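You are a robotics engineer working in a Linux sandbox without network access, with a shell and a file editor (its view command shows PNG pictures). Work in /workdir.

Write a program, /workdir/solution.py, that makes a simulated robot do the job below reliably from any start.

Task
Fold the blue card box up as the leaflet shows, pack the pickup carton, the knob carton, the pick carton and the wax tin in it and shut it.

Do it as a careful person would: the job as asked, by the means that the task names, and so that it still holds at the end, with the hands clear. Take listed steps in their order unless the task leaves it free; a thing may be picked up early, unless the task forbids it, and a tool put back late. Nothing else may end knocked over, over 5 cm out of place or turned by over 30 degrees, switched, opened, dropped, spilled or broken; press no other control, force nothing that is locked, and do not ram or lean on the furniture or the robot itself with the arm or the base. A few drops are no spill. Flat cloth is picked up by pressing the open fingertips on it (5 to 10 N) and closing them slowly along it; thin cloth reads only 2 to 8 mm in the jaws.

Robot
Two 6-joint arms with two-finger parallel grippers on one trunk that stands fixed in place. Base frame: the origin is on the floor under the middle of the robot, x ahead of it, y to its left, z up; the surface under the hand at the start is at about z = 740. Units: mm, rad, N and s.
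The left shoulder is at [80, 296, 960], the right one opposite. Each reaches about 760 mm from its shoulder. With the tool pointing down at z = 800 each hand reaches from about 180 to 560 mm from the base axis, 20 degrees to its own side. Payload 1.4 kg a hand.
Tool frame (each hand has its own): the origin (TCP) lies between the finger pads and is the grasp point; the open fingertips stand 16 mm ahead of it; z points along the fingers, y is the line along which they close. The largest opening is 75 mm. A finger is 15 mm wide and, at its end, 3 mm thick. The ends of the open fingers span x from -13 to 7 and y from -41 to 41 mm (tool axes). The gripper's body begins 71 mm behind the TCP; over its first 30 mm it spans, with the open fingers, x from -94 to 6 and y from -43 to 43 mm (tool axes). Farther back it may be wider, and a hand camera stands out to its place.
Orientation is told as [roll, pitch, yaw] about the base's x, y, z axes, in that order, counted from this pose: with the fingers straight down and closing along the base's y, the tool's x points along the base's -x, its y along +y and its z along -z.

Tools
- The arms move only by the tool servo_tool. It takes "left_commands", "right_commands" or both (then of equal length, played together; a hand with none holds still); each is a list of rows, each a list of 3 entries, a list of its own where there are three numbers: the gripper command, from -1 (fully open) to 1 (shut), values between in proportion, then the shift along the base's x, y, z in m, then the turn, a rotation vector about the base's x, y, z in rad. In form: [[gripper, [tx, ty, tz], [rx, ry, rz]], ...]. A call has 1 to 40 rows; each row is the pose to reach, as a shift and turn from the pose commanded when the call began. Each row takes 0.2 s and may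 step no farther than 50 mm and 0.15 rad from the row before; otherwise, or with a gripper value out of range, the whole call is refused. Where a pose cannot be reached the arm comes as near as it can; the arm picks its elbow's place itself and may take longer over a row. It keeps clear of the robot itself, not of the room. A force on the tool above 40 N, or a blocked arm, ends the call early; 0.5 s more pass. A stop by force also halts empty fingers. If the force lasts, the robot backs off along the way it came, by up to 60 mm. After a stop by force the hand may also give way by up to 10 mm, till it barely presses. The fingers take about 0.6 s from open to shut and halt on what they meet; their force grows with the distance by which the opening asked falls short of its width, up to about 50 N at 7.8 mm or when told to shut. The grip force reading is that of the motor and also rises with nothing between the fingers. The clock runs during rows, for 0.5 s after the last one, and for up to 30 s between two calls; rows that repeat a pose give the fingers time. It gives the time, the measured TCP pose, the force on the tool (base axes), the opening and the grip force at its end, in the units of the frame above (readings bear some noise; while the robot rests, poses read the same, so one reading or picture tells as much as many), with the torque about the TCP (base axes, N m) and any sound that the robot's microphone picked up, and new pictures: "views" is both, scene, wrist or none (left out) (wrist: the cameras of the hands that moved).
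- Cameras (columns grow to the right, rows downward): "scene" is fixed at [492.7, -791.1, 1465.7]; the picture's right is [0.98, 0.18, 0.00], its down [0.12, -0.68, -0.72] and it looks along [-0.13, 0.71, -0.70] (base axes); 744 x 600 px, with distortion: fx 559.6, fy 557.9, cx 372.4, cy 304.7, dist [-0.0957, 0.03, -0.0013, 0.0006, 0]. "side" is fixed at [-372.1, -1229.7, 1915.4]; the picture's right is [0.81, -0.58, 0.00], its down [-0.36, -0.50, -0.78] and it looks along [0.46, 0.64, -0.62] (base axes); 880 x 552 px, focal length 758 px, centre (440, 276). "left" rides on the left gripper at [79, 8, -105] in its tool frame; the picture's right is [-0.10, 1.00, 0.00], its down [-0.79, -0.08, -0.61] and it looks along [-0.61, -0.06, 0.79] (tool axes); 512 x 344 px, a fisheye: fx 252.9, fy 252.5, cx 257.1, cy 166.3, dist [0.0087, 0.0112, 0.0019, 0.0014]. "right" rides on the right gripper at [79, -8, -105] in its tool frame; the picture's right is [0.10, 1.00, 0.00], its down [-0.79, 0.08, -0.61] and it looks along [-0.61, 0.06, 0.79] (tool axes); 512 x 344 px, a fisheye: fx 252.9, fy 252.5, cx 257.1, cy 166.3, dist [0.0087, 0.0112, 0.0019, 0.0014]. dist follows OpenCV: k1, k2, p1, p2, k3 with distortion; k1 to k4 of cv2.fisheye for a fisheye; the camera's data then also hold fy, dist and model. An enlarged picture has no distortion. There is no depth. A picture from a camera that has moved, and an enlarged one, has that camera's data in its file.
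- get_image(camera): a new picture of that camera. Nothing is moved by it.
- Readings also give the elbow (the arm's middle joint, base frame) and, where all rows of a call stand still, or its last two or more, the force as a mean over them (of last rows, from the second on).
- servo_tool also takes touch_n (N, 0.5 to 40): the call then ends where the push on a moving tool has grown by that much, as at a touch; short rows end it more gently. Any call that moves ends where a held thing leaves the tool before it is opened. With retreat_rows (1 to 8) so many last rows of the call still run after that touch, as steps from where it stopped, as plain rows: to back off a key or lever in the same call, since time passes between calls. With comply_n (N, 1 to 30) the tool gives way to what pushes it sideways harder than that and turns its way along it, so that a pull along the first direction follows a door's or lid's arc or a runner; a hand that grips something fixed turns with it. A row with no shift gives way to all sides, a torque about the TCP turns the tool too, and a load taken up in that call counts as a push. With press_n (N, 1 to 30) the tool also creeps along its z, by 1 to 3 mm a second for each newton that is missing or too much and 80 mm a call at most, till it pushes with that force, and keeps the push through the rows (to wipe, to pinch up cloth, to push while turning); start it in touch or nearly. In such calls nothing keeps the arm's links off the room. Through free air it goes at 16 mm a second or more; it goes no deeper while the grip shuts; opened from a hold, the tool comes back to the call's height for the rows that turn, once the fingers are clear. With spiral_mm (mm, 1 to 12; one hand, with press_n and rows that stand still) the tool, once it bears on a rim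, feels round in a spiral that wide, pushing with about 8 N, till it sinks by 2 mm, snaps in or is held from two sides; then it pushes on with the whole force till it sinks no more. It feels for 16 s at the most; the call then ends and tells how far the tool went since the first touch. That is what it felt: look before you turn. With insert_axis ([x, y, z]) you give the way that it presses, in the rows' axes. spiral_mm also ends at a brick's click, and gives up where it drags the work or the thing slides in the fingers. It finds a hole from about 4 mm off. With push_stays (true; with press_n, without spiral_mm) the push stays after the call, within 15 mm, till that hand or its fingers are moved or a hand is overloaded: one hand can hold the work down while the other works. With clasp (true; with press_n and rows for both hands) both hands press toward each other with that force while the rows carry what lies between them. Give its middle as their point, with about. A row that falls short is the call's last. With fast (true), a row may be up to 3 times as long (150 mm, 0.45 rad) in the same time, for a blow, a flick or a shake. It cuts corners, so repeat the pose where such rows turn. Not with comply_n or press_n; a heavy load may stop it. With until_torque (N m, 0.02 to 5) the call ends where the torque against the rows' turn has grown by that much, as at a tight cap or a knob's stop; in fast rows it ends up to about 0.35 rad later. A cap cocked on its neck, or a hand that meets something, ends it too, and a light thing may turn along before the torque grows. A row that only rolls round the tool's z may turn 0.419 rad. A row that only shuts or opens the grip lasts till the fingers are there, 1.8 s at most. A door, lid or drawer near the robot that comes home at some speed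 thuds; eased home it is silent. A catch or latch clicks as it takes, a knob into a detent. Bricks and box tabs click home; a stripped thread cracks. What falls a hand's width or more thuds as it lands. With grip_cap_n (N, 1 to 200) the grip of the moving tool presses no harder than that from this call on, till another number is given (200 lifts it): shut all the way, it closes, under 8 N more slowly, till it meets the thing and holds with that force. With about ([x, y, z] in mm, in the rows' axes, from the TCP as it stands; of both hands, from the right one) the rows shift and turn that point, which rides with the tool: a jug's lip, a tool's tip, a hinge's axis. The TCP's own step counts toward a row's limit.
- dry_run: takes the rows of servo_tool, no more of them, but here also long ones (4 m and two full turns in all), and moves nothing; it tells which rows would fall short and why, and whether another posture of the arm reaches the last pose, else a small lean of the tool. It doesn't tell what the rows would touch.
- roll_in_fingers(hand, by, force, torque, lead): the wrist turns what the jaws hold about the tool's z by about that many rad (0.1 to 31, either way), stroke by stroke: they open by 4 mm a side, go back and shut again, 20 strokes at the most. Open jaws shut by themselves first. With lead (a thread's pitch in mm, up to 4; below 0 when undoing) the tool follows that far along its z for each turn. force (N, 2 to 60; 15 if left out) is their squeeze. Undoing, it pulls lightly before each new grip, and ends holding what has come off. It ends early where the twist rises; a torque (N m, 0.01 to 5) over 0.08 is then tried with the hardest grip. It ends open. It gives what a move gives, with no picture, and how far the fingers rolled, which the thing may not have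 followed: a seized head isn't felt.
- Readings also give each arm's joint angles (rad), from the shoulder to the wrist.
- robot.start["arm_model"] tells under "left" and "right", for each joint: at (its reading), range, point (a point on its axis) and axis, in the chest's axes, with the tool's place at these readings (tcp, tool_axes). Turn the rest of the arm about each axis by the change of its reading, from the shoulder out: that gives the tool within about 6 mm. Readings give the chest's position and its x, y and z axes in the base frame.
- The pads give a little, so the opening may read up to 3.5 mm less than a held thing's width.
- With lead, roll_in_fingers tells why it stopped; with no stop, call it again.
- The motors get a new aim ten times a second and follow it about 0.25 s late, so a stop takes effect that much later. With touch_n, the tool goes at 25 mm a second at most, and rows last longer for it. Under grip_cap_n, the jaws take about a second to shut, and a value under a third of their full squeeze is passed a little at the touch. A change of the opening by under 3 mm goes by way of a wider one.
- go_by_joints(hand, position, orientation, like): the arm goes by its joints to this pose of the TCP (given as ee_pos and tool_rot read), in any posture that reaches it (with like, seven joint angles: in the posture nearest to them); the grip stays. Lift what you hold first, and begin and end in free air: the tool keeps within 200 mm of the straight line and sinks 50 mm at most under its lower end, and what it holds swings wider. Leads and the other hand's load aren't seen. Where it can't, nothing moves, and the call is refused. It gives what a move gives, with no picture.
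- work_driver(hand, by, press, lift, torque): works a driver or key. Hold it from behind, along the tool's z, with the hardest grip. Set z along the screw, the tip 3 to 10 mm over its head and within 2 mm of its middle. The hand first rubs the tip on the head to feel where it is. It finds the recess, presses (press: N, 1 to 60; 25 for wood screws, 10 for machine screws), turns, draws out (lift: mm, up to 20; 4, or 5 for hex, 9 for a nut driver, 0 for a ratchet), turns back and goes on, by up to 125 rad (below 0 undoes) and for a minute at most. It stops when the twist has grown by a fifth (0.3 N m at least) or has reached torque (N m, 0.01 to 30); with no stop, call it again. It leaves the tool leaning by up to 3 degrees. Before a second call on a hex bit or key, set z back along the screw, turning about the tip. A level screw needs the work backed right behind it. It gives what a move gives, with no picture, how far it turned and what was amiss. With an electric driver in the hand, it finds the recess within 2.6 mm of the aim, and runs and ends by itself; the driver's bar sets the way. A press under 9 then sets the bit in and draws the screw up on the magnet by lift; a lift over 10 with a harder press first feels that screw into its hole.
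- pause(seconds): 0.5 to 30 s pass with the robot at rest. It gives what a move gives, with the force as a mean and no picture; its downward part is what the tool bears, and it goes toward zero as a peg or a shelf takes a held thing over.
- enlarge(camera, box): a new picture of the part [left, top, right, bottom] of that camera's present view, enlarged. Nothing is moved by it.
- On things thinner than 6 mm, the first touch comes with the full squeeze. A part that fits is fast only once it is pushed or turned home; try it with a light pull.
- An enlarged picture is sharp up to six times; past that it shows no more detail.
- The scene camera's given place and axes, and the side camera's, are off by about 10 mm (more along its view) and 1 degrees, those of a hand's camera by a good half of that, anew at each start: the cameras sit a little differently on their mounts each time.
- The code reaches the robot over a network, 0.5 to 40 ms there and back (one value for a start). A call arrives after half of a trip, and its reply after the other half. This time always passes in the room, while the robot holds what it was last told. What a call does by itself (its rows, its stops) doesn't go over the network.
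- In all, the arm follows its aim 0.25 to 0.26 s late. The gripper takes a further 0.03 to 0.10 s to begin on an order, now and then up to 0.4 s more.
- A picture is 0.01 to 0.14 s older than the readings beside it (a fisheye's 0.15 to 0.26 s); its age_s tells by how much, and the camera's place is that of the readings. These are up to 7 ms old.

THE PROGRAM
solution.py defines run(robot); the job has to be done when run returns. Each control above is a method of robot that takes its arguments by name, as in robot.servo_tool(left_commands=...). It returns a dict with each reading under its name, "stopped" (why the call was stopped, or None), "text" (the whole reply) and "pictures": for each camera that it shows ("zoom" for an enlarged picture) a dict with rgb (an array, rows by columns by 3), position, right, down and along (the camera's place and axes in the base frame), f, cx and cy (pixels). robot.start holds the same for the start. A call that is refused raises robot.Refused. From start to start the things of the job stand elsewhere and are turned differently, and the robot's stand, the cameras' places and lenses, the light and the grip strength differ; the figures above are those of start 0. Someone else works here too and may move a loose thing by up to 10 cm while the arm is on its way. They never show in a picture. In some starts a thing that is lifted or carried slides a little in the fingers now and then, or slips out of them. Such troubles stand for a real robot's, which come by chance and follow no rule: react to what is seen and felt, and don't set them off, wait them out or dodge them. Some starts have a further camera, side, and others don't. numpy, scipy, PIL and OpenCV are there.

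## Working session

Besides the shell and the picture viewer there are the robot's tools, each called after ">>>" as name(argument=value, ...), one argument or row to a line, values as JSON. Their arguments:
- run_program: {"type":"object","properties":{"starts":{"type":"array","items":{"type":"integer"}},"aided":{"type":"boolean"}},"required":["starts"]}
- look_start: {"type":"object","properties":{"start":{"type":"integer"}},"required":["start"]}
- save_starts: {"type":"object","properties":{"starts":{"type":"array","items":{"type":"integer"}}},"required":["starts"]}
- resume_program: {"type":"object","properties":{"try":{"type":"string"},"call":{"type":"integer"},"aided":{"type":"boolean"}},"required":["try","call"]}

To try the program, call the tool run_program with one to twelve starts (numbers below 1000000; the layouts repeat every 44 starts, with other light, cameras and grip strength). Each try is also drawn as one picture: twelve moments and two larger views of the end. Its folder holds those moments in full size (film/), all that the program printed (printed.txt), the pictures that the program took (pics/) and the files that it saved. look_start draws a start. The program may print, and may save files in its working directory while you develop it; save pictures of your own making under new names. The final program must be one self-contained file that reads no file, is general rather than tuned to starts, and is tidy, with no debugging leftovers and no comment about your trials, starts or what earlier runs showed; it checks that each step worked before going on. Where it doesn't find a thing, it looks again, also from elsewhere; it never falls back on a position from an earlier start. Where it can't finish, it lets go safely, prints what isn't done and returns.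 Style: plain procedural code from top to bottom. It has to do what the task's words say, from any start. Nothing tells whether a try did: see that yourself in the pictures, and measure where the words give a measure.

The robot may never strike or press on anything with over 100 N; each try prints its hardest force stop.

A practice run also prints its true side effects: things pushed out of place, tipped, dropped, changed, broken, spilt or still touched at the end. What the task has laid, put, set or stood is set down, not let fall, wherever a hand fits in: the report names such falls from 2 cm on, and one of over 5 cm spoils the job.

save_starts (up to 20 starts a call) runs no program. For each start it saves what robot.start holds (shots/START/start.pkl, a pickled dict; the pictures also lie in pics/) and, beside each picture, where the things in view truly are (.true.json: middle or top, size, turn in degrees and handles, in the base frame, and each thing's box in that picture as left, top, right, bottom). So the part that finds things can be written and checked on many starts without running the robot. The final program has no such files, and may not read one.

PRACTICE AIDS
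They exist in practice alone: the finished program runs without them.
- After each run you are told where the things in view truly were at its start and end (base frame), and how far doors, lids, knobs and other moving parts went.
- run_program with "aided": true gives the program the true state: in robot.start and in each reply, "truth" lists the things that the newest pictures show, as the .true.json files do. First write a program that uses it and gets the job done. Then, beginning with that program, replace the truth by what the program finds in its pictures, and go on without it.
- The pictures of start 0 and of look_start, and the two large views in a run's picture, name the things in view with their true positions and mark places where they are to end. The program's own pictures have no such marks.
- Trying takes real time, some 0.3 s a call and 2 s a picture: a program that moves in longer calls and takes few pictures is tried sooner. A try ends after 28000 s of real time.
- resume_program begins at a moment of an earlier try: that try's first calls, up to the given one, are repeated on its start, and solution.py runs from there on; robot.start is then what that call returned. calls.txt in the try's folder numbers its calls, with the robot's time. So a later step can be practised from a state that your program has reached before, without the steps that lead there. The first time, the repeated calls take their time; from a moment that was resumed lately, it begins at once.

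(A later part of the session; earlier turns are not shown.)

```bash
cd /workdir && cat dev/lib2.py && echo ------- && cat dev/e12.py && echo ------ && cat dev/e14.py && echo ----- && cat dev/mk.py
```

```text
# articulated box
PAN={'FW':('F',0,81.4,0,1),'WT':('FW',0,134.5,0,1),'IW':('WT',0,141.1,0,1),'BW':('F',0,-81.4,0,-1),'LID':('BW',0,-134.5,0,-1),'FL':('LID',0,-287.5,0,-1)}
for s_,n_ in((1,'+'),(-1,'-')):
    PAN.update({'S'+n_:('F',101.5*s_,0,s_,0),'FE'+n_:('S'+n_,0,78.2,0,1),'BE'+n_:('S'+n_,0,-78.2,0,-1),'W'+n_:('LID',97.1*s_,0,s_,0)})
SG={1:'+',-1:'-'}
def frame(n,st):
    if n=='F':
        R=rot(2,rad(st['th'])); t=np.array([st['x'],st['y'],741.5+st.get('z',0)])
        a=st.get('pitch',0)
        if a:
            c=np.array([0,81.4*np.sign(a),0]); Q=rot(0,-rad(a)); R,t=R@Q,t+R@(c-Q@c)
        return R,t
    par,u,v,du,dv=PAN[n]; R,t=frame(par,st); Q=rotv(rad(st.get(n,0))*np.array([dv,-du,0.])); c=np.array([u,v,0.])
    return R@Q,t+R@(c-Q@c)
def pt(n,st,u,v,w=0):
    R,t=frame(n,st); return R@[u,v,w]+t
def pinch(n,st,tip,a,flip,gap,back=0,F=(0,0,0),tilt=0,w=0,step=None):
    """fingertips at tip on panel n, wrist toward direction a (deg from +u); flip: tool y along +w or -w; tilt lifts the wrist toward +w"""
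    R,t=frame(n,st); d=np.array([np.cos(rad(a)),np.sin(rad(a)),0]); e=np.array([0,0,1.])
    z=-(d*np.cos(rad(tilt))+e*np.sin(rad(tilt))); y=flip*(e*np.cos(rad(tilt))-d*np.sin(rad(tilt)))
    H=R@np.c_[np.cross(y,z),y,z]; p=R@([*tip,w]+d*back)+t
    F=np.array(F,float)
    return (p-H@[-3,0,16],H,gap,np.r_[F,np.cross(H@[-3,0,16],F)],step)
def path(a,b,n):
    ks=set(a)|set(b)
    return [{k:a.get(k,0)+(b.get(k,0)-a.get(k,0))*(i+1)/n for k in ks} for i in range(n)]
ST={}
def sense(pic=True):
    """state from the truth"""
    if pic and not S['robot'].__class__.__name__=='Mock':
        zoom(np.array([ST.get('x',354),ST.get('y',-99)-60,760]),210)
    for t in S['r'].get('truth',[]):
        n=t['name']
        if S['robot'].__class__.__name__=='Mock' and ST: break
        if n=='blue card box': ST.update(x=t['centre'][0],y=t['centre'][1],th=(t['yaw']+360)%360-180)
        elif 'now' in t and 'blue' in n: ST[AB[n[14:]]]=t['now']*SIGN.get(AB[n[14:]],1)
    usebox(ST)
    print('ST',' '.join(f'{k}={v:.0f}' for k,v in ST.items() if abs(v)>1))
    return dict(ST)
SIGN={}
def usebox(st): B.update(o=np.array([st['x'],st['y'],740.]),R=rot(2,rad(st['th'])))
def expect(**k):
    ST.update(k)
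def raise_to(h,z=900):
    p,R=A[h]['goal']; return (np.r_[p[:2],max(z,p[2])],R)
def lifted(h,pose,z):
    p,R=pose[:2]
    low=min((p+R@np.array(c))[2] for c in((0,40,16),(0,-40,16),(90,0,-115),(-94,43,-71),(-94,-43,-71)))
    return np.clip(ik(h,p+[0,0,max(0,z-low)],R)[0],Q_LO+0.05,Q_HI-0.05)
def travel(h,w,z=820,**k):
    """go over the top to waypoint w, by joint-space interpolation"""
    qa,qb=lifted(h,A[h]['goal'],z),lifted(h,w,z); n=int(np.abs(qb-qa).max()/0.1)+1
    mid=[fk(h,lifted(h,fk(h,qa+(qb-qa)*(i+1)/n),z)) for i in range(n)]
    return [fk(h,qa)]+[(*m,w[2],None,45) for m in mid]+[w]
def tipv(h,f):
    p,R=true(h); return L(p+R@[-3,f*S['r'][h+'_finger_gap']/2,16])
def ang(n):
    for t in S['r'].get('truth',[]):
        if 'now' in t and 'blue' in t['name'] and AB[t['name'][14:]]==n: return t['now']
def roll_ear(h,s,pitch=0,top=45,gend=53.3):
    u=128*s; N=-17; g=75; v=-141; a=-2.6
    O=lambda a: B['R']@rot(0,-rad(a))@rot(1,rad(pitch))@R0
    def pr(t): r=S['r']; print(f"{t}:g{r[h+'_finger_gap']} f{r[h+'_finger_force']} o{tipv(h,-1)[1:]} i{tipv(h,1)[1:]} e{ang('BE'+SG[s])}")
    go(h,*travel(h,at((u,v,40),O(a),g,-1,x=-3)),at((u,v,7),O(a),g,-1,x=-3)); settle(h)
    if ang('BE'+SG[s]) is None: zh(h,-1,40)
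    go(h,at((u,v,-1.5),O(a),g,-1,x=-3,F=(0,0,N),ff=0),step=3)
    for i,a in enumerate((-2.6,-2.1,-1.6,-1.1,-0.3,0.5)):
        g=gend+3.4*(5-i); v=min(v+1.5,-137.5)
        r=go(h,at((u,v,-1.5),O(a),g,-1,x=-3,F=(0,0,N),ff=0)); pr(i)
    v=tipv(h,1)[1]+3
    def wp(a,ff=1):
        w=at((u,v-3*np.cos(rad(a)),3*np.sin(rad(a))),O(a),g,1,x=-3,F=(0,0,N),ff=ff); return w
    go(h,*[wp(a+k,ff) for k,ff in((1,.5),(2,1),(5,1),(9,1))],step=3); a+=9; pr(round(a))
    while a<top:
        a=min(a+9,top)
        go(h,wp(a),step=3); pr(round(a))
    g=75
    go(h,wp(a),at((u,v,1),O(a),75,1,x=-3),at((u,v+10,40),O(a),75,1,x=-3),step=10); show(h,'open')
def wait(t): S['r']=S['robot'].pause(seconds=t)
def torque(h):
    """wrench that the hand exerts, from the joints' deflection, box axes, about the TCP"""
    q=ik(h,*meas(h))[0]; w=np.linalg.solve(jac(h,q).T,KP*(ik(h,*A[h]['cmd'])[0]-q)*1000)
    return (w[:3]@B['R']).round(0),(w[3:]@B['R']/1000).round(2)
def withm(w,M):
    w=list(w); w[3]=w[3]+np.r_[0,0,0,1000*np.array(M)]; return w
def axis(n,st):
    par,u,v,du,dv=PAN[n]; return frame(par,st)[0]@[dv,-du,0]
def hinge(n,st):
    """origin and axes (along hinge, outward, normal) of the unfolded panel n"""
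    par,u,v,du,dv=PAN[n]; R,t=frame(par,st)
    return R@[u,v,0]+t,R@np.array([[dv,du,0],[-du,dv,0],[0,0,1.]])
def hway(H,p,lean,gap,f,flip,F=(0,0,0),ff=None,pitch=0,step=None):
    """tip of the outer (f=1) or inner (f=-1) finger at p in hinge axes; lean>0 tips the hand inward"""
    o,M=H; R=M@rot(0,rad(lean))@rot(1,rad(pitch))@rot(2,0 if flip>0 else np.pi)@R0; F=M@np.array(F,float); ff=f if ff is None else ff
    return (o+M@np.array(p,float)-R@[-3,f*flip*gap/2,16],R,gap,np.r_[F,np.cross(R@[-3,ff*flip*gap/2,16],F)],step)
def htip(h,H,f,flip):
    p,R=true(h); return (p+R@[-3,f*flip*S['r'][h+'_finger_gap']/2,16]-H[0])@H[1]
WIDTH={'S':53.5,'W':45.9,'FL':44.5,'IW':50.9}
def hlean(h,H):
    z=true(h)[1][:,2]@H[1]; return np.degrees(np.arctan2(z[1],-z[2]))
def bestflip(h,H,t,top,pitch=0):
    return max((1,-1),key=lambda k:min(room_margin(h,*hway(H,(t,0,0),l,55,-1,k,pitch=pitch)[:2])[0] for l in (0,top)))
def report_tips(h,H,flip,n,t):
    r=S['r']; print(f"{t}:g{r[h+'_finger_gap']} f{r[h+'_finger_force']} l{hlean(h,H):.1f} o{htip(h,H,1,flip)[1:]} i{htip(h,H,-1,flip)[1:]} e{ang(n)}")
MOCK=lambda: type(S['robot']).__name__=='Mock'
def load(lean,N): return np.array([0,0,-min(N,8/max(0.1,np.sin(rad(lean))))])
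def fold_up(h,n,st,t,top=40,N=17,past=6,pitch=0,hold=3,verbose=False,flip=None,strokes=0):
    """ends with the panel upright between the fingers"""
    width=WIDTH[n.strip('+-')]; H=hinge(n,st); e=width+4; a=-2.6; F=(0,0,-N); flip=flip or bestflip(h,H,t,top,pitch)
    pr=lambda t:report_tips(h,H,flip,n,t)
    w=lambda p,a,g,f,**k:hway(H,p,a,g,f,flip,pitch=pitch,**k)
    g=min(75,width-past+3.4*8)
    go(h,*travel(h,w((t,e,40),a,g,1)),w((t,e,5.5),a,g,1)); settle(h)
    if ang(n) is None: zh(h,flip,40)
    go(h,w((t,e,-6),a,g,1),step=4)
    go(h,w((t,e,-3),a,g,1,F=F,ff=0),step=3); pr('down')
    for i,(rise,ff) in enumerate(((0,0),(0,0),(0,-.3),(.5,-.6),(1,-.8),(1.5,-1),(2,-1),(2.5,-1))):
        g=width-past+3.4*(7-i); e=max(e-1.5,width)
        if i==2: l0=hlean(h,H)+np.degrees(3/70)
        if i>2 and not MOCK(): a+=np.clip(l0-np.degrees(3/g)+rise-hlean(h,H),-0.5,1.2)
        go(h,w((t,e,-3),a,g,1,F=F,ff=ff))
        if verbose or i>6: pr(i)
    v=0 if MOCK() else htip(h,H,-1,flip)[1]-3
    for k in range(5):
        wp=lambda a,g,z=-1.5,N=N,dv=0: w((t,v+dv,z),a,g,-1,F=load(a,N))
        go(h,*[wp(x,g,N=N,dv=3*np.cos(rad(x))*(k==0)) for x in np.linspace(a,top,12)[1:]],step=3 if k==0 else 6); pr('top')
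        wait(hold)
        if not MOCK(): v=htip(h,H,-1,flip)[1]
        a=-1; g0=width+14; N=10
        go(h,wp(top,g0,N=6),wp(top,g0,3,0,-2),step=8)
        if k+1==strokes: return flip
        v-=3
        go(h,*[wp(x,g0,5,0) for x in np.linspace(top,a,8)[1:]],step=8); settle(h,1.5,2)
        go(h,wp(a,g0,-4,0),step=4); go(h,wp(a,g0),step=4); pr('back')
        g=min(g+10.2,width+3)
        while True:
            r=go(h,wp(a,g))
            if verbose: pr('close')
            if r[h+'_finger_force']>6.5 or g<16: break
            g-=3.4 if g>36 else 6
        pr('closed')
        if g<16: break
        if not MOCK(): v=htip(h,H,-1,flip)[1]
    go(h,w((t,v,20),a,g,-1),step=8); go(h,w((t,v,20),a,0,0),step=8); go(h,*[A[h]['goal']]*3); pr('pinch')
    return flip
def held(n,st,t,flip,r=20,gap=0,pitch=0,down=5,M=0,step=None):
    """the panel n between the fingertips, r from its hinge"""
    y=rad(st[n]); H=hinge(n,st)
    w=hway(H,(t,r*np.cos(y),r*np.sin(y)),st[n]-90,gap,0,flip,F=(0,0,-down),pitch=pitch,step=step)
    return withm(w,H[1][:,0]*M)
FINGER=np.array([(x,y*(3.5+.18*D),16-D) for D in range(0,46,3) for x in (7,-3,-13-.84*D) for y in (-1,1)])
def touch(n,st,u,v,R,F=0,clear=0,inside=None,step=None):
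    """closed fingers against the outer face of panel n, the tip over (u,v)"""
    Q,t=frame(n,st); P=(FINGER-[-3,0,16])@R.T@Q+[u,v,0]
    P=P[inside(P)] if inside else P
    p=Q@[u,v,-1.5-clear-P[:,2].max()]+t; f=Q[:,2]*F
    return (p-R@[-3,0,16],R,0,np.r_[f,np.cross(R@[-3,0,16],f)],step)
def press(h,p,R,N=14):
    go(h,*travel(h,at((p[0],p[1],80),R,0,x=-3),z=830),at((p[0],p[1],9),R,0,x=-3)); settle(h,1.5,2)
    go(h,at((p[0],p[1],-2),R,0,x=-3),step=4); go(h,at((p[0],p[1],0),R,0,x=-3,F=(0,0,-N)),step=4)
def unpress(h):
    p,R=A[h]['goal']; go(h,(p+[0,0,2],R),step=8); go(h,(p-100*R[:,2],R))
def ear_way(n,st,yaw0=0,lean=20,over=125,pitch=0):
    s=1 if n[2]=='+' else -1; e=1 if n[0]=='F' else -1; Rb=rot(2,rad(st['th']))
    def w(y,F=None,clear=0,z=28):
        R=Rb@rotv(rad(np.array([-e*lean,pitch,0])))@rot(2,rad(yaw0+s*e*(max(y,55)-90)))@R0
        return touch(n,{**st,n:y},s*(101.5+z),e*(78.2+43),R,(0.44*y+8)*0.037 if F is None else F,clear,lambda P:s*P[:,0]<156)
    a=w(st.get(n,0),0,12); up=lambda x:(x[0]+[0,0,55],x[1],0)
    b=w(over-55,0,6)
    return [up(a),a],[w(y) for y in np.linspace(st.get(n,0),over,13)],[w(y,0) for y in np.linspace(over,over-55,5)[1:]]+[b,up(b)]
def push_ear(h,n,st,**k):
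    a,b,c=ear_way(n,st,**k)
    go(h,*travel(h,a[0],z=830),a[1]); settle(h,2,1); show(h,'ear start')
    go(h,*b[:7],step=12); show(h,'mid'); go(h,*b[7:],step=12); show(h,'over')
    H=A[h]; g=b[-1]
    for i in range(2):
        e=ik(h,*H['goal'])[0]-qtrue(h); H['lag']=np.clip(H['lag']+e,-3*FRIC,3*FRIC); go(h,g)
    show(h,'over'); wait(4)
    go(h,*c,step=20); show(h,'done')
def front_way(st,u=0,yaw0=0,l=36,pitch=0):
    Rb=rot(2,rad(st['th'])); out=[]; i0=st.get('IW',23)
    K=np.array([(0,0,i0,28,0,0),(20,8,i0+3,28,0,2),(45,14,i0+6,28,0,2.5),(70,18,i0+9,28,60,3),(88,25,35,28,60,3.5),(89,45,46,25,52,4.5),(89,60,60,14,-1,6),(90,75,75,3,-1,6),(90,86,86,0,-1,3)],float)
    for x in np.arange(0,len(K)-0.99,0.5):
        k=[np.interp(x,range(len(K)),c) for c in K.T]; s={**st,'FW':k[0],'WT':k[1],'IW':k[2]}
        R=Rb@rot(1,rad(pitch))@rot(0,-rad(k[3]))@rot(2,rad(yaw0))@R0; f=1 if yaw0 else -1
        w=touch('IW',s,u,141.1+l,R,k[5],0,lambda P:P[:,1]<192.5)
        tip=w[0]+R@[-3,0,16]; g=k[4]; F=w[3][:3]
        if x>=5:
            Q,t=frame('FW',s); g=(-1.5-((tip-t)@Q)[2])/(-f*R[:,1]@Q[:,2])+(2 if x==5 else 0)
            F=F*np.array([0,0,1])
        if sum(k[:3])>185:
            Q,t=frame('IW',s); tip=Q@[u,141.1+l,-1.5]+t; Q,t=frame('FW',s); g=(-1.5-((tip-t)@Q)[2])/(-f*R[:,1]@Q[:,2])
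        out.append((tip-R@[-3,f*g/2,16],R,g,np.r_[F,np.cross(R@[-3,f*g/2,16],F)]))
    return out
def grip(h,g,n=1):
    H=A[h]; return play({h:[(*H['goal'],g,H.get('wr',np.zeros(6)))]*n})
-------
def wall(h,n,t,over,after,flip=None,top=45):
    st=dict(ST); flip=fold_up(h,n,st,t,top=top,flip=flip); st=sense(False); st[n]=90
    nx={**st,n:over}
    go(h,*[held(n,s,t,flip,M=0.003*s[n]) for s in path(st,nx,8)],step=15); show(h,'over'); print(S['r'][h+'_ft_torque'])
    wait(5)
    go(h,*[held(n,s,t,flip,down=3) for s in path(nx,{**st,n:88},5)],step=20); st[n]=88
    nx={**st,**after}
    go(h,*[held(n,s,t,flip,down=2) for s in path(st,nx,5)],step=20)
    go(h,held(n,nx,t,flip,gap=30,down=0),held(n,nx,t,flip,r=80,gap=30,down=0),step=20)
    if MOCK(): ST.update(nx)
    sense()
def run(robot):
    init(robot); h='right'; st=sense(False)
    wall(h,'S+',-30,140,dict(x=380,y=-130,th=-25),-1)
    wall(h,'S-',0,140,dict(x=365,y=-95,th=-5))
    fold_up(h,'IW',dict(ST),0,top=45,strokes=1)
    p,R=A[h]['goal']; go(h,(p-80*R[:,2],R)); st=sense()
    press(h,(0,-25),ori(0,0,-20)); st=sense()
    for n in ('FE+','FE-'): push_ear('left',n,st,pitch=-20 if n=='FE+' else 10)
    st=sense()
------
def run(robot):
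    init(robot); h='left'; st=sense(False)
    if MOCK():
        st=dict(x=370,y=-96,th=-6,IW=19); usebox(st); press('right',(0,-25),ori(0,0,-20))
    W_=front_way(st,u=0)
    a=W_[0]; a0=(a[0]+B['R']@[0,10,3],a[1],0)
    go(h,*travel(h,(a0[0]+[0,0,40],a[1],0),z=830),a0); settle(h,2,1); show(h,'start')
    for i,w in enumerate(W_):
        go(h,w,step=10); show(h,i); print('   ',round(w[2]),(L(w[0])).round(0))
        if i%3==0: zoom(W(0,90,40),110)
    grip(h,0,5); show(h,'shut'); zoom(W(0,90,40),110)
    grip(h,50,3); p,R=A[h]['goal']; go(h,(p+[0,0,90],R)); unpress('right'); sense()
-----
"""mk.py eN [run call]: build solution.py, embedding the commanded poses of that moment"""
import sys,glob,pickle,re,numpy as np
src=open('/workdir/dev/lib1.py').read()+open('/workdir/dev/lib2.py').read()+open('/workdir/dev/plan.py').read()
if len(sys.argv)>2:
    d=glob.glob('/workdir/runs/'+sys.argv[2]+'*')[0]; call=int(sys.argv[3])
    line=[l for l in open(d+'/calls.txt') if re.match(r'\s*%d\b'%call,l)][0]; print(line[:150])
    t=float(re.search(r'(\d+\.\d+) ?s',line).group(1))
    log=[l for l in pickle.load(open(d+'/log.pkl','rb')) if isinstance(l,tuple)]
    cmd={}
    for l in log:
        if l[-1]<=t+0.06: cmd[l[0]]=l[1].tolist(); tt=l[-1]
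    print('log time',tt,'call time',t)
    src+=f'RESUME={cmd!r}\n'
src+=open(f'/workdir/dev/{sys.argv[1]}.py').read()
open('/workdir/solution.py','w').write(src)
```

>>> resume_program(
  try="runs/042_start0",
  call=158,
  aided=true,
)

```text
start 0: the program ran to its end; ended at 290 s after 33 calls; force stops 0; side effects: none; picture: runs/044_start0/film.png
truly, at the start (base frame, mm): blue card box middle [354.0, -99.0, 741.0], turned -155.0 degrees; pickup carton middle [388.0, 181.0, 753.0], turned -76.0 degrees; blue card box inside top [355.0, -100.0, 743.0], turned -155.0 degrees; knob carton middle [244.0, 146.0, 752.0], turned -35.0 degrees; pick carton middle [293.0, 256.0, 749.0], turned 123.0 degrees; wax tin middle [518.0, 220.0, 749.0], turned 92.0 degrees; blue card box right front ear middle [192.0, -56.0, 741.0], turned to -0.0 degrees (shut 90.0, open 0.0); blue card box right side middle [238.0, -153.0, 741.0], turned to -0.0 degrees (shut 90.0, open 0.0); blue card box front wall middle [308.0, -1.0, 741.0], turned to -0.0 degrees (shut 90.0, open 0.0); blue card box wall top middle [295.0, 26.0, 741.0], turned to 0.0 degrees (shut 90.0, open 0.0); new roller middle [338.0, 360.0, 758.0], turned -70.0 degrees; blue card box inner wall middle [283.0, 53.0, 741.0], turned to 0.0 degrees (shut 90.0, open 0.0); blue card box right back ear middle [284.0, -250.0, 741.0], turned to 0.0 degrees (shut 90.0, open 0.0); blue card box back wall middle [400.0, -196.0, 741.0], turned to -0.0 degrees (shut 90.0, open 0.0); crank middle [353.0, 485.0, 805.0], turned -90.0 degrees; blue card box left front ear middle [424.0, 53.0, 741.0], turned to -0.0 degrees (shut 90.0, open 0.0)
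truly, at the end (base frame, mm): blue card box middle [370.0, -97.0, 741.0], turned 174.0 degrees; pickup carton middle [388.0, 181.0, 753.0], turned -76.0 degrees; blue card box inside top [370.0, -98.0, 743.0], turned 174.0 degrees; knob carton middle [244.0, 146.0, 752.0], turned -35.0 degrees; pick carton middle [293.0, 256.0, 749.0], turned 123.0 degrees; wax tin middle [518.0, 220.0, 749.0], turned 92.0 degrees; blue card box inner wall middle [382.0, 17.0, 817.0], turned to 35.7 degrees (shut 90.0, open 0.0); blue card box wall top middle [382.0, 17.0, 788.0], turned to 1.5 degrees (shut 90.0, open 0.0); blue card box front wall middle [381.0, 0.0, 763.0], turned to 55.1 degrees (shut 90.0, open 0.0); blue card box back wall middle [359.0, -204.0, 742.0], turned to 0.0 degrees (shut 90.0, open 0.0); blue card box right front ear middle [295.0, -2.0, 776.0], turned to 73.9 degrees (shut 90.0, open 0.0); blue card box left front ear middle [463.0, -20.0, 776.0], turned to 74.3 degrees (shut 90.0, open 0.0); blue card box left back ear middle [469.0, -215.0, 766.0], turned to 0.1 degrees (shut 90.0, open 0.0); blue card box right back ear middle [248.0, -192.0, 766.0], turned to -0.6 degrees (shut 90.0, open 0.0); blue card box right side middle [260.0, -85.0, 766.0], turned to 69.1 degrees (shut 90.0, open 0.0); blue card box left side middle [480.0, -108.0, 767.0], turned to 69.8 degrees (shut 90.0, open 0.0)
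truly, parts that move: blue card box right front ear turns from 90 (shut) to 0 (open) degrees: -0 at the start, -0.3 to 124.4 on the way, 73.9 at the end; blue card box right side turns from 90 (shut) to 0 (open) degrees: -0 at the start, -0 to 124.4 on the way, 69.1 at the end; blue card box front wall turns from 90 (shut) to 0 (open) degrees: -0 at the start, -0.3 to 98.5 on the way, 55.1 at the end; blue card box wall top turns from 90 (shut) to 0 (open) degrees: 0 at the start, -1.1 to 13.8 on the way, 1.5 at the end; blue card box inner wall turns from 90 (shut) to 0 (open) degrees: 0 at the start, -0.3 to 67.3 on the way, 35.7 at the end; blue card box right back ear turns from 90 (shut) to 0 (open) degrees: 0 at the start, -0.7 to 0.7 on the way, -0.6 at the end; blue card box back wall turns from 90 (shut) to 0 (open) degrees: -0 at the start, -0.4 to 1.1 on the way, 0 at the end; blue card box left front ear turns from 90 (shut) to 0 (open) degrees: -0 at the start, -0 to 126.4 on the way, 74.3 at the end
 [ -3. 191.   3.]
1 l (-5.1 179.3 17.3) e(-2 -0 -1) g 0.0 38.0 F(-6 1 5) | IW23.9 WT2.9 FW5.3 S+68.4 S-65.1 FE-71.4 FE+69.5
    0 [ -3. 187.  32.]
2 l (-4.8 167.4 41.4) e(-2 -1 -2) g 0.0 39.2 F(-5 -1 5) | IW30.8 WT7.0 FW13.2 S+68.4 S-65.1 FE-71.4 FE+69.5
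    0 [ -3. 176.  58.]
3 l (-4.6 148.6 63.8) e(-2 -2 -2) g 0.0 38.6 F(1 -3 4) | IW33.9 WT8.7 FW26.7 S+68.4 S-65.1 FE-71.4 FE+69.5
    0 [ -3. 158.  80.]
4 l (-4.8 131.1 77.9) e(-2 0 -2) g 0.0 38.3 F(1 -3 3) | IW34.0 WT8.7 FW39.8 FE-71.4 S+68.4 S-65.1 FE+69.5
    0 [ -3. 138.  94.]
5 l (-5.1 109.1 88.7) (-5.1 135.4 74.8) e(-2 -1 -0) g 29.8 0.0 F(8 -5 2) | IW33.7 WT8.7 FW55.4 FE-71.7 S+68.0 S-65.1 FE+73.4
    30 [ -3. 130.  96.]
6 l (-3.9 83.6 95.6) (-3.7 136.6 66.9) e(-1 -3 3) g 60.3 0.0 F(7 -5 -2) | IW35.3 WT9.1 FW69.5 FE-79.5 FE+80.4 S+67.5 S-64.7
    60 [ -3. 121.  92.]
7 l (-3.2 64.3 92.3) (-2.9 117.2 63.1) e(-0 -4 3) g 60.4 0.0 F(6 -5 -2) | IW35.2 WT9.1 FW81.6 FE-85.6 FE+86.0 S+67.5 S-64.7
    60 [ -3. 102.  89.]
8 l (-3.2 45.5 85.3) (-2.7 98.3 56.0) e(0 -5 3) g 60.4 0.5 F(8 -5 -4) | IW36.4 WT9.2 FW93.3 FE-102.2 FE+101.0 S+68.2 S-65.4
    60 [-3. 85. 81.]
9 l (-2.9 40.3 77.8) (-2.8 90.3 51.4) e(0 -5 5) g 56.5 0.7 F(4 -3 -4) | WT11.4 IW40.8 FW96.3 FE-109.1 FE+107.8 S+69.3 S-67.2
    56 [-3. 77. 74.]
10 l (-3.1 39.2 72.3) (-3.1 83.0 50.5) e(-0 -2 9) g 48.9 1.2 F(5 -3 -7) | WT12.8 IW46.2 FW96.7 FE-111.8 FE+110.4 S+70.3 S-68.5
    48 [-3. 70. 67.]
11 l (-3.4 37.9 68.1) (-3.3 78.8 51.6) e(-0 -4 16) g 44.1 1.5 F(6 -6 -10) | IW51.3 WT13.3 FW97.0 FE-114.3 FE+112.6 S+71.3 S-69.8
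    44 [-3. 68. 59.]
12 l (-3.5 36.9 66.4) (-3.5 75.4 54.3) e(-0 -7 23) g 40.4 0.6 F(5 -5 -12) | IW54.2 WT13.3 FW97.2 FE-115.7 FE+114.1 S+71.8 S-70.5
    40 [-3. 68. 53.]
13 l (-3.3 37.5 63.8) (-3.4 71.1 56.3) e(-0 -11 29) g 34.5 1.1 F(5 -6 -14) | IW56.7 WT13.5 FW98.0 FE-118.4 FE+119.8 S+70.6 S-71.6
    34 [-3. 68. 46.]
14 l (-2.7 40.5 62.0) (-2.8 68.1 58.3) e(0 -14 35) g 27.8 0.3 F(6 -6 -13) | IW58.0 WT13.8 FW98.5 FE-122.8 FE+121.5 S+71.5 S-70.7
    27 [-3. 70. 41.]
15 l (-2.5 41.0 62.0) (-2.5 61.7 59.3) e(0 -19 39) g 20.8 0.3 F(6 -4 -12) | IW58.8 WT13.7 FW98.4 FE-123.0 FE+121.8 S+71.6 S-70.9
    21 [-3. 73. 38.]
16 l (-1.7 42.4 61.7) (-1.8 57.3 60.0) e(1 -24 41) g 15.0 0.8 F(6 -4 -11) | IW59.9 WT13.5 FW98.2 FE-123.1 FE+122.0 S+71.8 S-71.1
    15 [-3. 76. 36.]
shut l (-0.8 44.9 61.8) e(2 -29 42) g 0.0 38.3 F(5 -2 -12) | IW62.0 WT12.0 FW97.7 FE-121.5 FE+120.7 S+71.9 S-71.3
ST x=370 y=-97 th=-6 FE-=74 S+=70 S-=69 FW=55 WT=2 IW=36 FE+=74
```

```bash
cd /workdir && cat dev/plan.py dev/mock.py dev/mont.py dev/flatfit.py dev/camutil.py
```

```text
# vectorised feasibility
BALLS=np.array([(1,60,0,60,30),(1,131,0,55,36),(1,190,0,60,28),(2,4,13,-2,41),(2,1,-17,-1,38),(2,71,0,-79,36),(2,67,0,-48,33),(3,-10,0,2,35),(3,0,0,-26,31),
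 (4,-44,0,-110,30),(4,86,0,-124,15),(4,41,0,-116,7),(4,-5,35,-80,11),(4,-5,-35,-80,11),(4,-85,35,-80,11),(4,-85,-35,-80,11),(4,-45,35,-80,11),(4,-45,-35,-80,11),(4,-45,0,-50,18),(4,-8,0,-40,16),(4,-3,0,0,10)],float)
def vrot(a,t):
    c,s=np.cos(t),np.sin(t); M=np.zeros(t.shape+(3,3)); i,j=(a+1)%3,(a+2)%3
    M[...,a,a]=1; M[...,i,i]=c; M[...,j,j]=c; M[...,j,i]=s; M[...,i,j]=-s
    return M
def vik(h,p,R):
    s=SIDE[h]; R6=R@R0; W=p+R6@[44,0,166.3]-[60,300.*s,960]
    az=np.arctan2(W[...,1],W[...,0]); R1=vrot(2,az); M=np.swapaxes(R1,-1,-2)@R6
    b=np.arcsin(np.clip(-M[...,1,2],-1,1)); a=np.arctan2(M[...,0,2],M[...,2,2]); c=np.arctan2(M[...,1,0],M[...,1,1])
    x=np.hypot(W[...,0],W[...,1])-20+74*np.sin(a); z=W[...,2]+74*np.cos(a)
    L1,L2=264,np.hypot(245,60); k=(x*x+z*z-L1*L1-L2*L2)/(2*L1*L2); e=np.arccos(np.clip(k,-1,1))
    q2=np.arctan2(x,z)-np.arctan2(L2*np.sin(e),L1+L2*np.cos(e)); d3=e-np.arctan2(245,60)
    q=Q_REF+np.stack([-s*az,q2,d3,a-q2-d3,s*b,s*c],-1)
    m=np.minimum(np.minimum(q-Q_LO,Q_HI-q).min(-1),(1-k)*3)
    R2=R1@vrot(1,q2); R3=R1@vrot(1,q2+d3); R4=R1@vrot(1,a); R5=R4@vrot(0,b)
    P3=[60,300.*s,960]+R1@[20,0,0]+R2@[0,0,264]; P4=P3+R3@[245,0,60]; P5=P4+R4@[0,0,-74]
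    F={1:(P3,R3),2:(P4,R4),3:(P5,R5),4:(p,R)}
    return q,m,np.stack([F[int(b_[0])][0]+F[int(b_[0])][1]@b_[1:4] for b_ in BALLS],-2)
ROOM={'edge':190,'back':615,'left':150,'right':-520}
def room_margin(h,p,R,parts=False):
    """smallest clearance, mm (joint margin counts 4 mm a degree)"""
    q,m,b=vik(h,p,R); r=BALLS[:,4]
    d=np.maximum(np.maximum([-200,-480,845]-b,b-[160,480,905]),0)
    plate=(np.linalg.norm(d,axis=-1)-r).min(-1)-8
    table=(b[...,:-3,2]-r[:-3]-743).min(-1)+6
    leaf=((ROOM['back']+0.7*(b[...,2]-740)-b[...,0])*0.82-r).min(-1)
    o=np.stack([np.degrees(m)*4-8,plate,table,leaf],-1)
    return (o if parts else o.min(-1)),b
def apart(a,b):
    r=BALLS[:,4]
    return (np.linalg.norm(a[...,:,None,:]-b[...,None,:,:],axis=-1)-r[:,None]-r).min((-1,-2))
def placed(G,w):
    """waypoint(s) made for the box at the origin, for each placement (x,y,th) of G"""
    Rz=vrot(2,rad(G[:,2]))[:,None]; p=np.array([x[0] for x in w]); R=np.array([x[1] for x in w])
    return (Rz@p[...,None])[...,0]+np.c_[G[:,:2],0*G[:,0]][:,None],Rz@R
SHAPE={'F':[(101.5,81.4),(-101.5,81.4),(-101.5,-81.4),(101.5,-81.4)],'FW':[(101.5,81.4),(101.5,134.5),(-101.5,134.5),(-101.5,81.4)],'WT':[(98.5,134.5),(98.5,141.1),(-98.5,141.1),(-98.5,134.5)],
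 'IW':[(98.5,141.1),(96.5,192),(-96.5,192),(-98.5,141.1)],'BW':[(101.5,-81.4),(-101.5,-81.4),(-101.5,-134.5),(101.5,-134.5)],'LID':[(97.1,-134.5),(-97.1,-134.5),(-97.1,-287.5),(97.1,-287.5)],
 'FL':[(92,-287.5),(-92,-287.5),(-81,-332),(81,-332)]}
for s_,n_ in SG.items():
    for k_,v_ in {'S':[(101.5,78.2),(101.5,-78.2),(155,-78.2),(155,78.2)],'FE':[(103.5,78.2),(153.5,78.2),(153.5,118),(143,137.5),(103.5,137.5)],'BE':[(104.5,-78.2),(104.5,-137.5),(143,-137.5),(153.5,-118),(153.5,-78.2)],
                  'W':[(97.1,-139.5),(97.1,-281),(143,-262),(143,-187),(131,-165.5),(117,-150),(105,-142)]}.items():
        SHAPE[k_+n_]=[(u*s_,v) for u,v in v_][::s_]
def corners(st): return np.array([pt(n,st,u,v) for n,P in SHAPE.items() for u,v in P])
def foot_margin(G,st):
    c=corners({**st,'x':0,'y':0,'th':0}); P=c@np.swapaxes(vrot(2,rad(G[:,2])),-1,-2)+np.c_[G[:,:2],0*G[:,0]][:,None]
    return np.stack([(ROOM['back']+0.7*(P[...,2]-742)-P[...,0]).min(1)-5,ROOM['left']-P[...,1].max(1),P[...,1].min(1)-ROOM['right'],G[:,0]-ROOM['edge']-70],-1)
GRID=np.array([(x,y,t) for x in range(250,561,15) for y in range(-300,41,20) for t in range(-90,51,10)],float)
O={'x':0,'y':0,'th':0}
def score(ways,st,G=GRID,cap=30):
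    m=foot_margin(G,st).min(-1); ok=m>0; G=G[ok]; o=np.minimum(m[ok]+10,cap); B_=[]
    for h,w in ways.items():
        a,b=room_margin(h,*placed(G,w)); o=np.minimum(o,a.min(1)); B_.append(b)
    if len(B_)==2:
        k=o>0
        o[k]=np.minimum(o[k],apart(B_[0][k],B_[1][k]).min(1)-5)
    m[:]=-99; m[ok]=o
    return m
def report(tag,m,G=GRID,thr=10):
    k=m>thr
    if k.any(): print(tag,'n',k.sum(),'best',round(m.max()),G[m.argmax()],'x',G[k,0].min(),G[k,0].max(),'y',G[k,1].min(),G[k,1].max(),'th',G[k,2].min(),G[k,2].max())
    else: print(tag,'none; best',round(m.max()),G[m.argmax()])
import sys,pickle,os,numpy as np
from scipy.spatial.transform import Rotation as Rot
R0=np.diag([-1.,1,-1])
class Refused(Exception): pass
class Mock:
    Refused=Refused
    def __init__(s,start):
        s.start=pickle.load(open(f'/workdir/shots/{start}/start.pkl','rb')); s.r=dict(s.start); s.n=0; s.traj=[]
        import json
        s.start['truth']=s.r['truth']=json.load(open(f'/workdir/shots/{start}/pics/000_scene.true.json'))['things']
        s.P={h:(np.array(s.r[h+'_ee_pos']),Rot.from_euler('xyz',s.r[h+'_tool_rot']).as_matrix()@R0) for h in('left','right')}
    def servo_tool(s,**k):
        s.r=dict(s.r); s.n+=1; P0=dict(s.P)
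        n=max(len(k.get(h+'_commands',[])) for h in s.P)
        for i in range(n):
          for h in s.P:
            if h+'_commands' not in k: continue
            g,t,w=k[h+'_commands'][i]; p,R=P0[h][0]+1000*np.array(t),Rot.from_rotvec(w).as_matrix()@P0[h][1]
            assert np.linalg.norm(p-s.P[h][0])<50 and Rot.from_matrix(R@s.P[h][1].T).magnitude()<0.15,'step'
            s.P[h]=(p,R); s.r[h+"_finger_gap"]=(1-g)*37.5; s.r[h+"_finger_force"]=7
            s.r[h+'_ee_pos']=p.round(1).tolist(); s.r[h+'_tool_rot']=Rot.from_matrix(R@R0).as_euler('xyz').tolist()
          s.traj.append((s.n,dict(s.P),{h:s.r[h+'_finger_gap'] for h in s.P}))
        s.r['time']+=0.2*n+0.5; s.r['text']='time'
        return s.r
    def pause(s,seconds): return s.r
    def get_image(s,camera): return s.r
    def enlarge(s,camera,box): return {**s.r,'pictures':{'zoom':s.r['pictures'][camera]}}
if __name__=='__main__':
    src=open('/workdir/solution.py').read(); os.makedirs('/tmp/mock',exist_ok=True); os.chdir('/tmp/mock')
    g={}; exec(src,g); g['show']=lambda *a:None
    m=Mock(int(sys.argv[1]) if len(sys.argv)>1 else 0)
    try: g['run'](m); print('mock ok',m.n,'calls',round(m.r['time']),'s')
    except SystemExit: print('mock FAILED at call',m.n+1)
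    k={}; exec(open('/workdir/dev/lib1.py').read()+open('/workdir/dev/coll.py').read(),k)
    bad={}
    for n,P,_ in m.traj:
        c=k['clearance'](P['left'],P['right']); b=min(k['body_clear'](h,P[h]) for h in P)
        if c<6 or b<10: o=bad.get(n,(99,99)); bad[n]=(min(o[0],round(c)),min(o[1],round(b)))
    print('tight (call: arms, body)',bad)
import sys,glob,os
from PIL import Image, ImageDraw, ImageEnhance
import numpy as np
def mont(files,cols=3,w=520,out='/tmp/m.png',gamma=1.0,rot=True):
    ims=[]
    for f in files:
        im=Image.open(f).convert('RGB')
        if rot and ('_left' in f or '_right' in f): im=im.rotate(180)
        im=im.resize((w,int(im.size[1]*w/im.size[0])),Image.LANCZOS)
        if gamma!=1: im=Image.fromarray((255*(np.array(im)/255.)**gamma).astype(np.uint8))
        ImageDraw.Draw(im).text((3,3),os.path.basename(f)[:-4],fill=(255,255,0))
        ims.append(im)
    h=max(i.size[1] for i in ims); n=(len(ims)+cols-1)//cols
    W=Image.new('RGB',(w*min(cols,len(ims)),h*n))
    for i,im in enumerate(ims): W.paste(im,(i%cols*w,i//cols*h))
    W.save(out)
if __name__=='__main__':
    # mont.py run pattern cols width gamma [from to step]
    a=sys.argv
    d=sorted(glob.glob('/workdir/runs/*'))[-1] if a[1]=='last' else sorted(glob.glob('/workdir/runs/'+a[1]+'*'))[-1]
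    fs=sorted(f for p in a[2].split(',') for f in glob.glob(d+'/'+('' if '/' in p else 'pics/')+p+'.png'))
    fs=[f for f in fs if not os.path.basename(f).startswith('000_') or '000' in a[2]]
    if len(a)>6: fs=fs[slice(*[int(x) if x else None for x in a[6].split(':')])]
    print(d,len(fs))
    mont(fs,int(a[3]),int(a[4]),gamma=float(a[5]) if len(a)>5 else 0.75)
import sys; sys.path.insert(0,'/workdir/dev')
from camutil import *
from scipy.spatial.transform import Rotation as Rot
from scipy.optimize import least_squares
from scipy.ndimage import map_coordinates, gaussian_filter
HALF=np.array([(0,192),(39,192),(40,195),(71,195),(72,192),(96.5,192),(98.5,141.1),(98.5,134.5),(101.5,134.5),(101.5,78.2),(103.5,78.2),(103.5,137.5),(143,137.5),(153.5,118),(153.5,78.2),(155,78.2),(155,-78.2),(153.5,-78.2),(153.5,-118),(143,-137.5),(104.5,-137.5),(104.5,-78.2),(101.5,-78.2),(101.5,-134.5),(97.1,-134.5),(97.1,-139.5),(105,-142),(117,-151),(131,-166),(143,-187),(143,-262),(97.1,-280),(97.1,-287.5),(92,-287.5),(81,-332),(0,-332)],float)
def outline(H): return np.vstack([H,(H*[-1,1])[::-1][1:-1]])
def blueness(rgb):
    a=rgb.astype(np.float32)
    return (a[...,2]-a[...,0])/(a.sum(-1)+30)
def moved(c,x):
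    d=dict(c); R=Rot.from_rotvec(x[3:6]).as_matrix()
    d['position']=c['position']+x[:3]
    for k in('right','down','along'): d[k]=R@c[k]
    return d
def samples(O,step=5):
    P=[];N=[];I=[]
    for i,(a,b) in enumerate(zip(O,np.roll(O,-1,0))):
        L=np.linalg.norm(b-a)
        if L<7: continue
        t=(b-a)/L
        for s in np.linspace(3,L-3,max(2,int(L/step))): P.append(a+t*s);N.append([-t[1],t[0]]);I.append(i)
    return np.array(P),np.array(N),np.array(I)
def W(P,pose,z=743):
    c,s=np.cos(pose[2]),np.sin(pose[2])
    return np.stack([pose[0]+c*P[:,0]-s*P[:,1],pose[1]+s*P[:,0]+c*P[:,1],0*P[:,0]+z],-1)
def fit(c,pose,H=HALF,ranges=(30,30,16,10,6,4,3,3)):
    B=gaussian_filter(blueness(c['rgb']),0.6); bl=np.median(B[B>0.05]); 
    bright=c['rgb'].astype(np.float32)
    P,N,I=samples(outline(H)); 
    slit=(abs(abs(P[:,0])-102.5)<2.6)&(abs(N[:,0])>.9)&(abs(P[:,1])<139)
    P,N,I=P[~slit],N[~slit],I[~slit]
    X=W(P,pose); X2=W(P+N,pose); x=np.zeros(6); h,w=B.shape
    E=gaussian_filter(bright[...,2]-0.8*bright[...,0],0.6)
    for rg in ranges:
        d=moved(c,x); q=project(d,X); T=project(d,W(P+np.c_[N[:,1],-N[:,0]],pose))-q; n=np.c_[-T[:,1],T[:,0]]; n*=np.sign(((project(d,X2)-q)*n).sum(1))[:,None]; n/=np.linalg.norm(n,axis=1)[:,None]
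        s=np.arange(-rg-3,rg+3.01,0.25); pts=q[:,None]+n[:,None]*s[None,:,None]
        pr=map_coordinates(E,[pts[...,1],pts[...,0]],order=1,cval=np.nan); pb=map_coordinates(B,[pts[...,1],pts[...,0]],order=1,cval=np.nan)
        g=pr[:,8:-16]-pr[:,16:-8]; g=np.where((pb[:,:-24]>0.5*bl)&(pb[:,24:]<-0.12),g,0); g=np.nan_to_num(g)
        k=g.argmax(1); ok=(g.max(1)>8)&(k>0)&(k<g.shape[1]-1)&((X-d['position'])@d['along']>20)
        e=q+n*s[12:-12][k][:,None]
        f=lambda x:np.r_[((project(moved(c,x),X[ok])-e[ok])*n[ok]).sum(1),x[:3]/30,x[3:]/0.15]
        r=least_squares(f,x,loss='cauchy',f_scale=max(0.5,rg/6),x_scale=[1,1,1,.003,.003,.003]); x=r.x
    res=f(x)[:-6]
    sc=((project(moved(c,x),X2)-project(moved(c,x),X))*n).sum(1)[ok]
    return x,moved(c,x),res,I[ok],sc
def draw(c,pose,H=HALF,k=2):
    im=cv2.resize(c['rgb'],None,fx=k,fy=k,interpolation=cv2.INTER_CUBIC)
    P,_,_=samples(outline(H),3); q=(project(c,W(P,pose))+.5)*k-.5
    for a in q: cv2.circle(im,(int(round(a[0])),int(round(a[1]))),1,(255,255,0),-1)
    return im
import numpy as np, json, cv2
from PIL import Image
def load(path):
    j=json.load(open(path.replace('.png','.json')))
    for k in ('position','right','down','along','dist'):
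        if k in j: j[k]=np.array(j[k],float)
    j['rgb']=np.array(Image.open(path).convert('RGB'))
    return j
def project(c,P):
    P=np.asarray(P,float)-c['position']
    x,y,z=P@c['right'],P@c['down'],P@c['along']
    m=c.get('model')
    if m=='fisheye':
        r=np.hypot(x,y)+1e-9; t=np.arctan2(r,z); k=c['dist']
        d=t*(1+k[0]*t**2+k[1]*t**4+k[2]*t**6+k[3]*t**8)
        a,b=x/r*d,y/r*d
    else:
        a,b=x/z,y/z
        if m=='radial':
            k1,k2,p1,p2,k3=c['dist']; r2=a*a+b*b; s=1+k1*r2+k2*r2*r2+k3*r2**3
            a,b=a*s+2*p1*a*b+p2*(r2+2*a*a),b*s+p1*(r2+2*b*b)+2*p2*a*b
    return np.stack([c['f']*a+c['cx'],c.get('fy',c['f'])*b+c['cy']],-1)
def topview(c,o,th,ur,vr,s,z=743):
    u,v=np.meshgrid(np.arange(ur[0],ur[1],1/s),np.arange(vr[1],vr[0],-1/s))
    P=np.stack([o[0]+u*np.cos(th)-v*np.sin(th),o[1]+u*np.sin(th)+v*np.cos(th),0*u+z],-1)
    q=project(c,P).astype(np.float32)
    return cv2.remap(c['rgb'],q[...,0],q[...,1],cv2.INTER_CUBIC)
```

```bash
cd /workdir && ls runs/044_start0/pics | head -30 && python3 dev/mont.py last '*zoom' 3 520 0.75
```

```text
193_zoom.json
193_zoom.png
198_scene.json
198_scene.png
199_zoom.json
199_zoom.png
203_zoom.json
203_zoom.png
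207_zoom.json
207_zoom.png
211_zoom.json
211_zoom.png
215_zoom.json
215_zoom.png
220_zoom.json
220_zoom.png
223_zoom.json
223_zoom.png
228_zoom.json
228_zoom.png
/workdir/runs/044_start0 9
```

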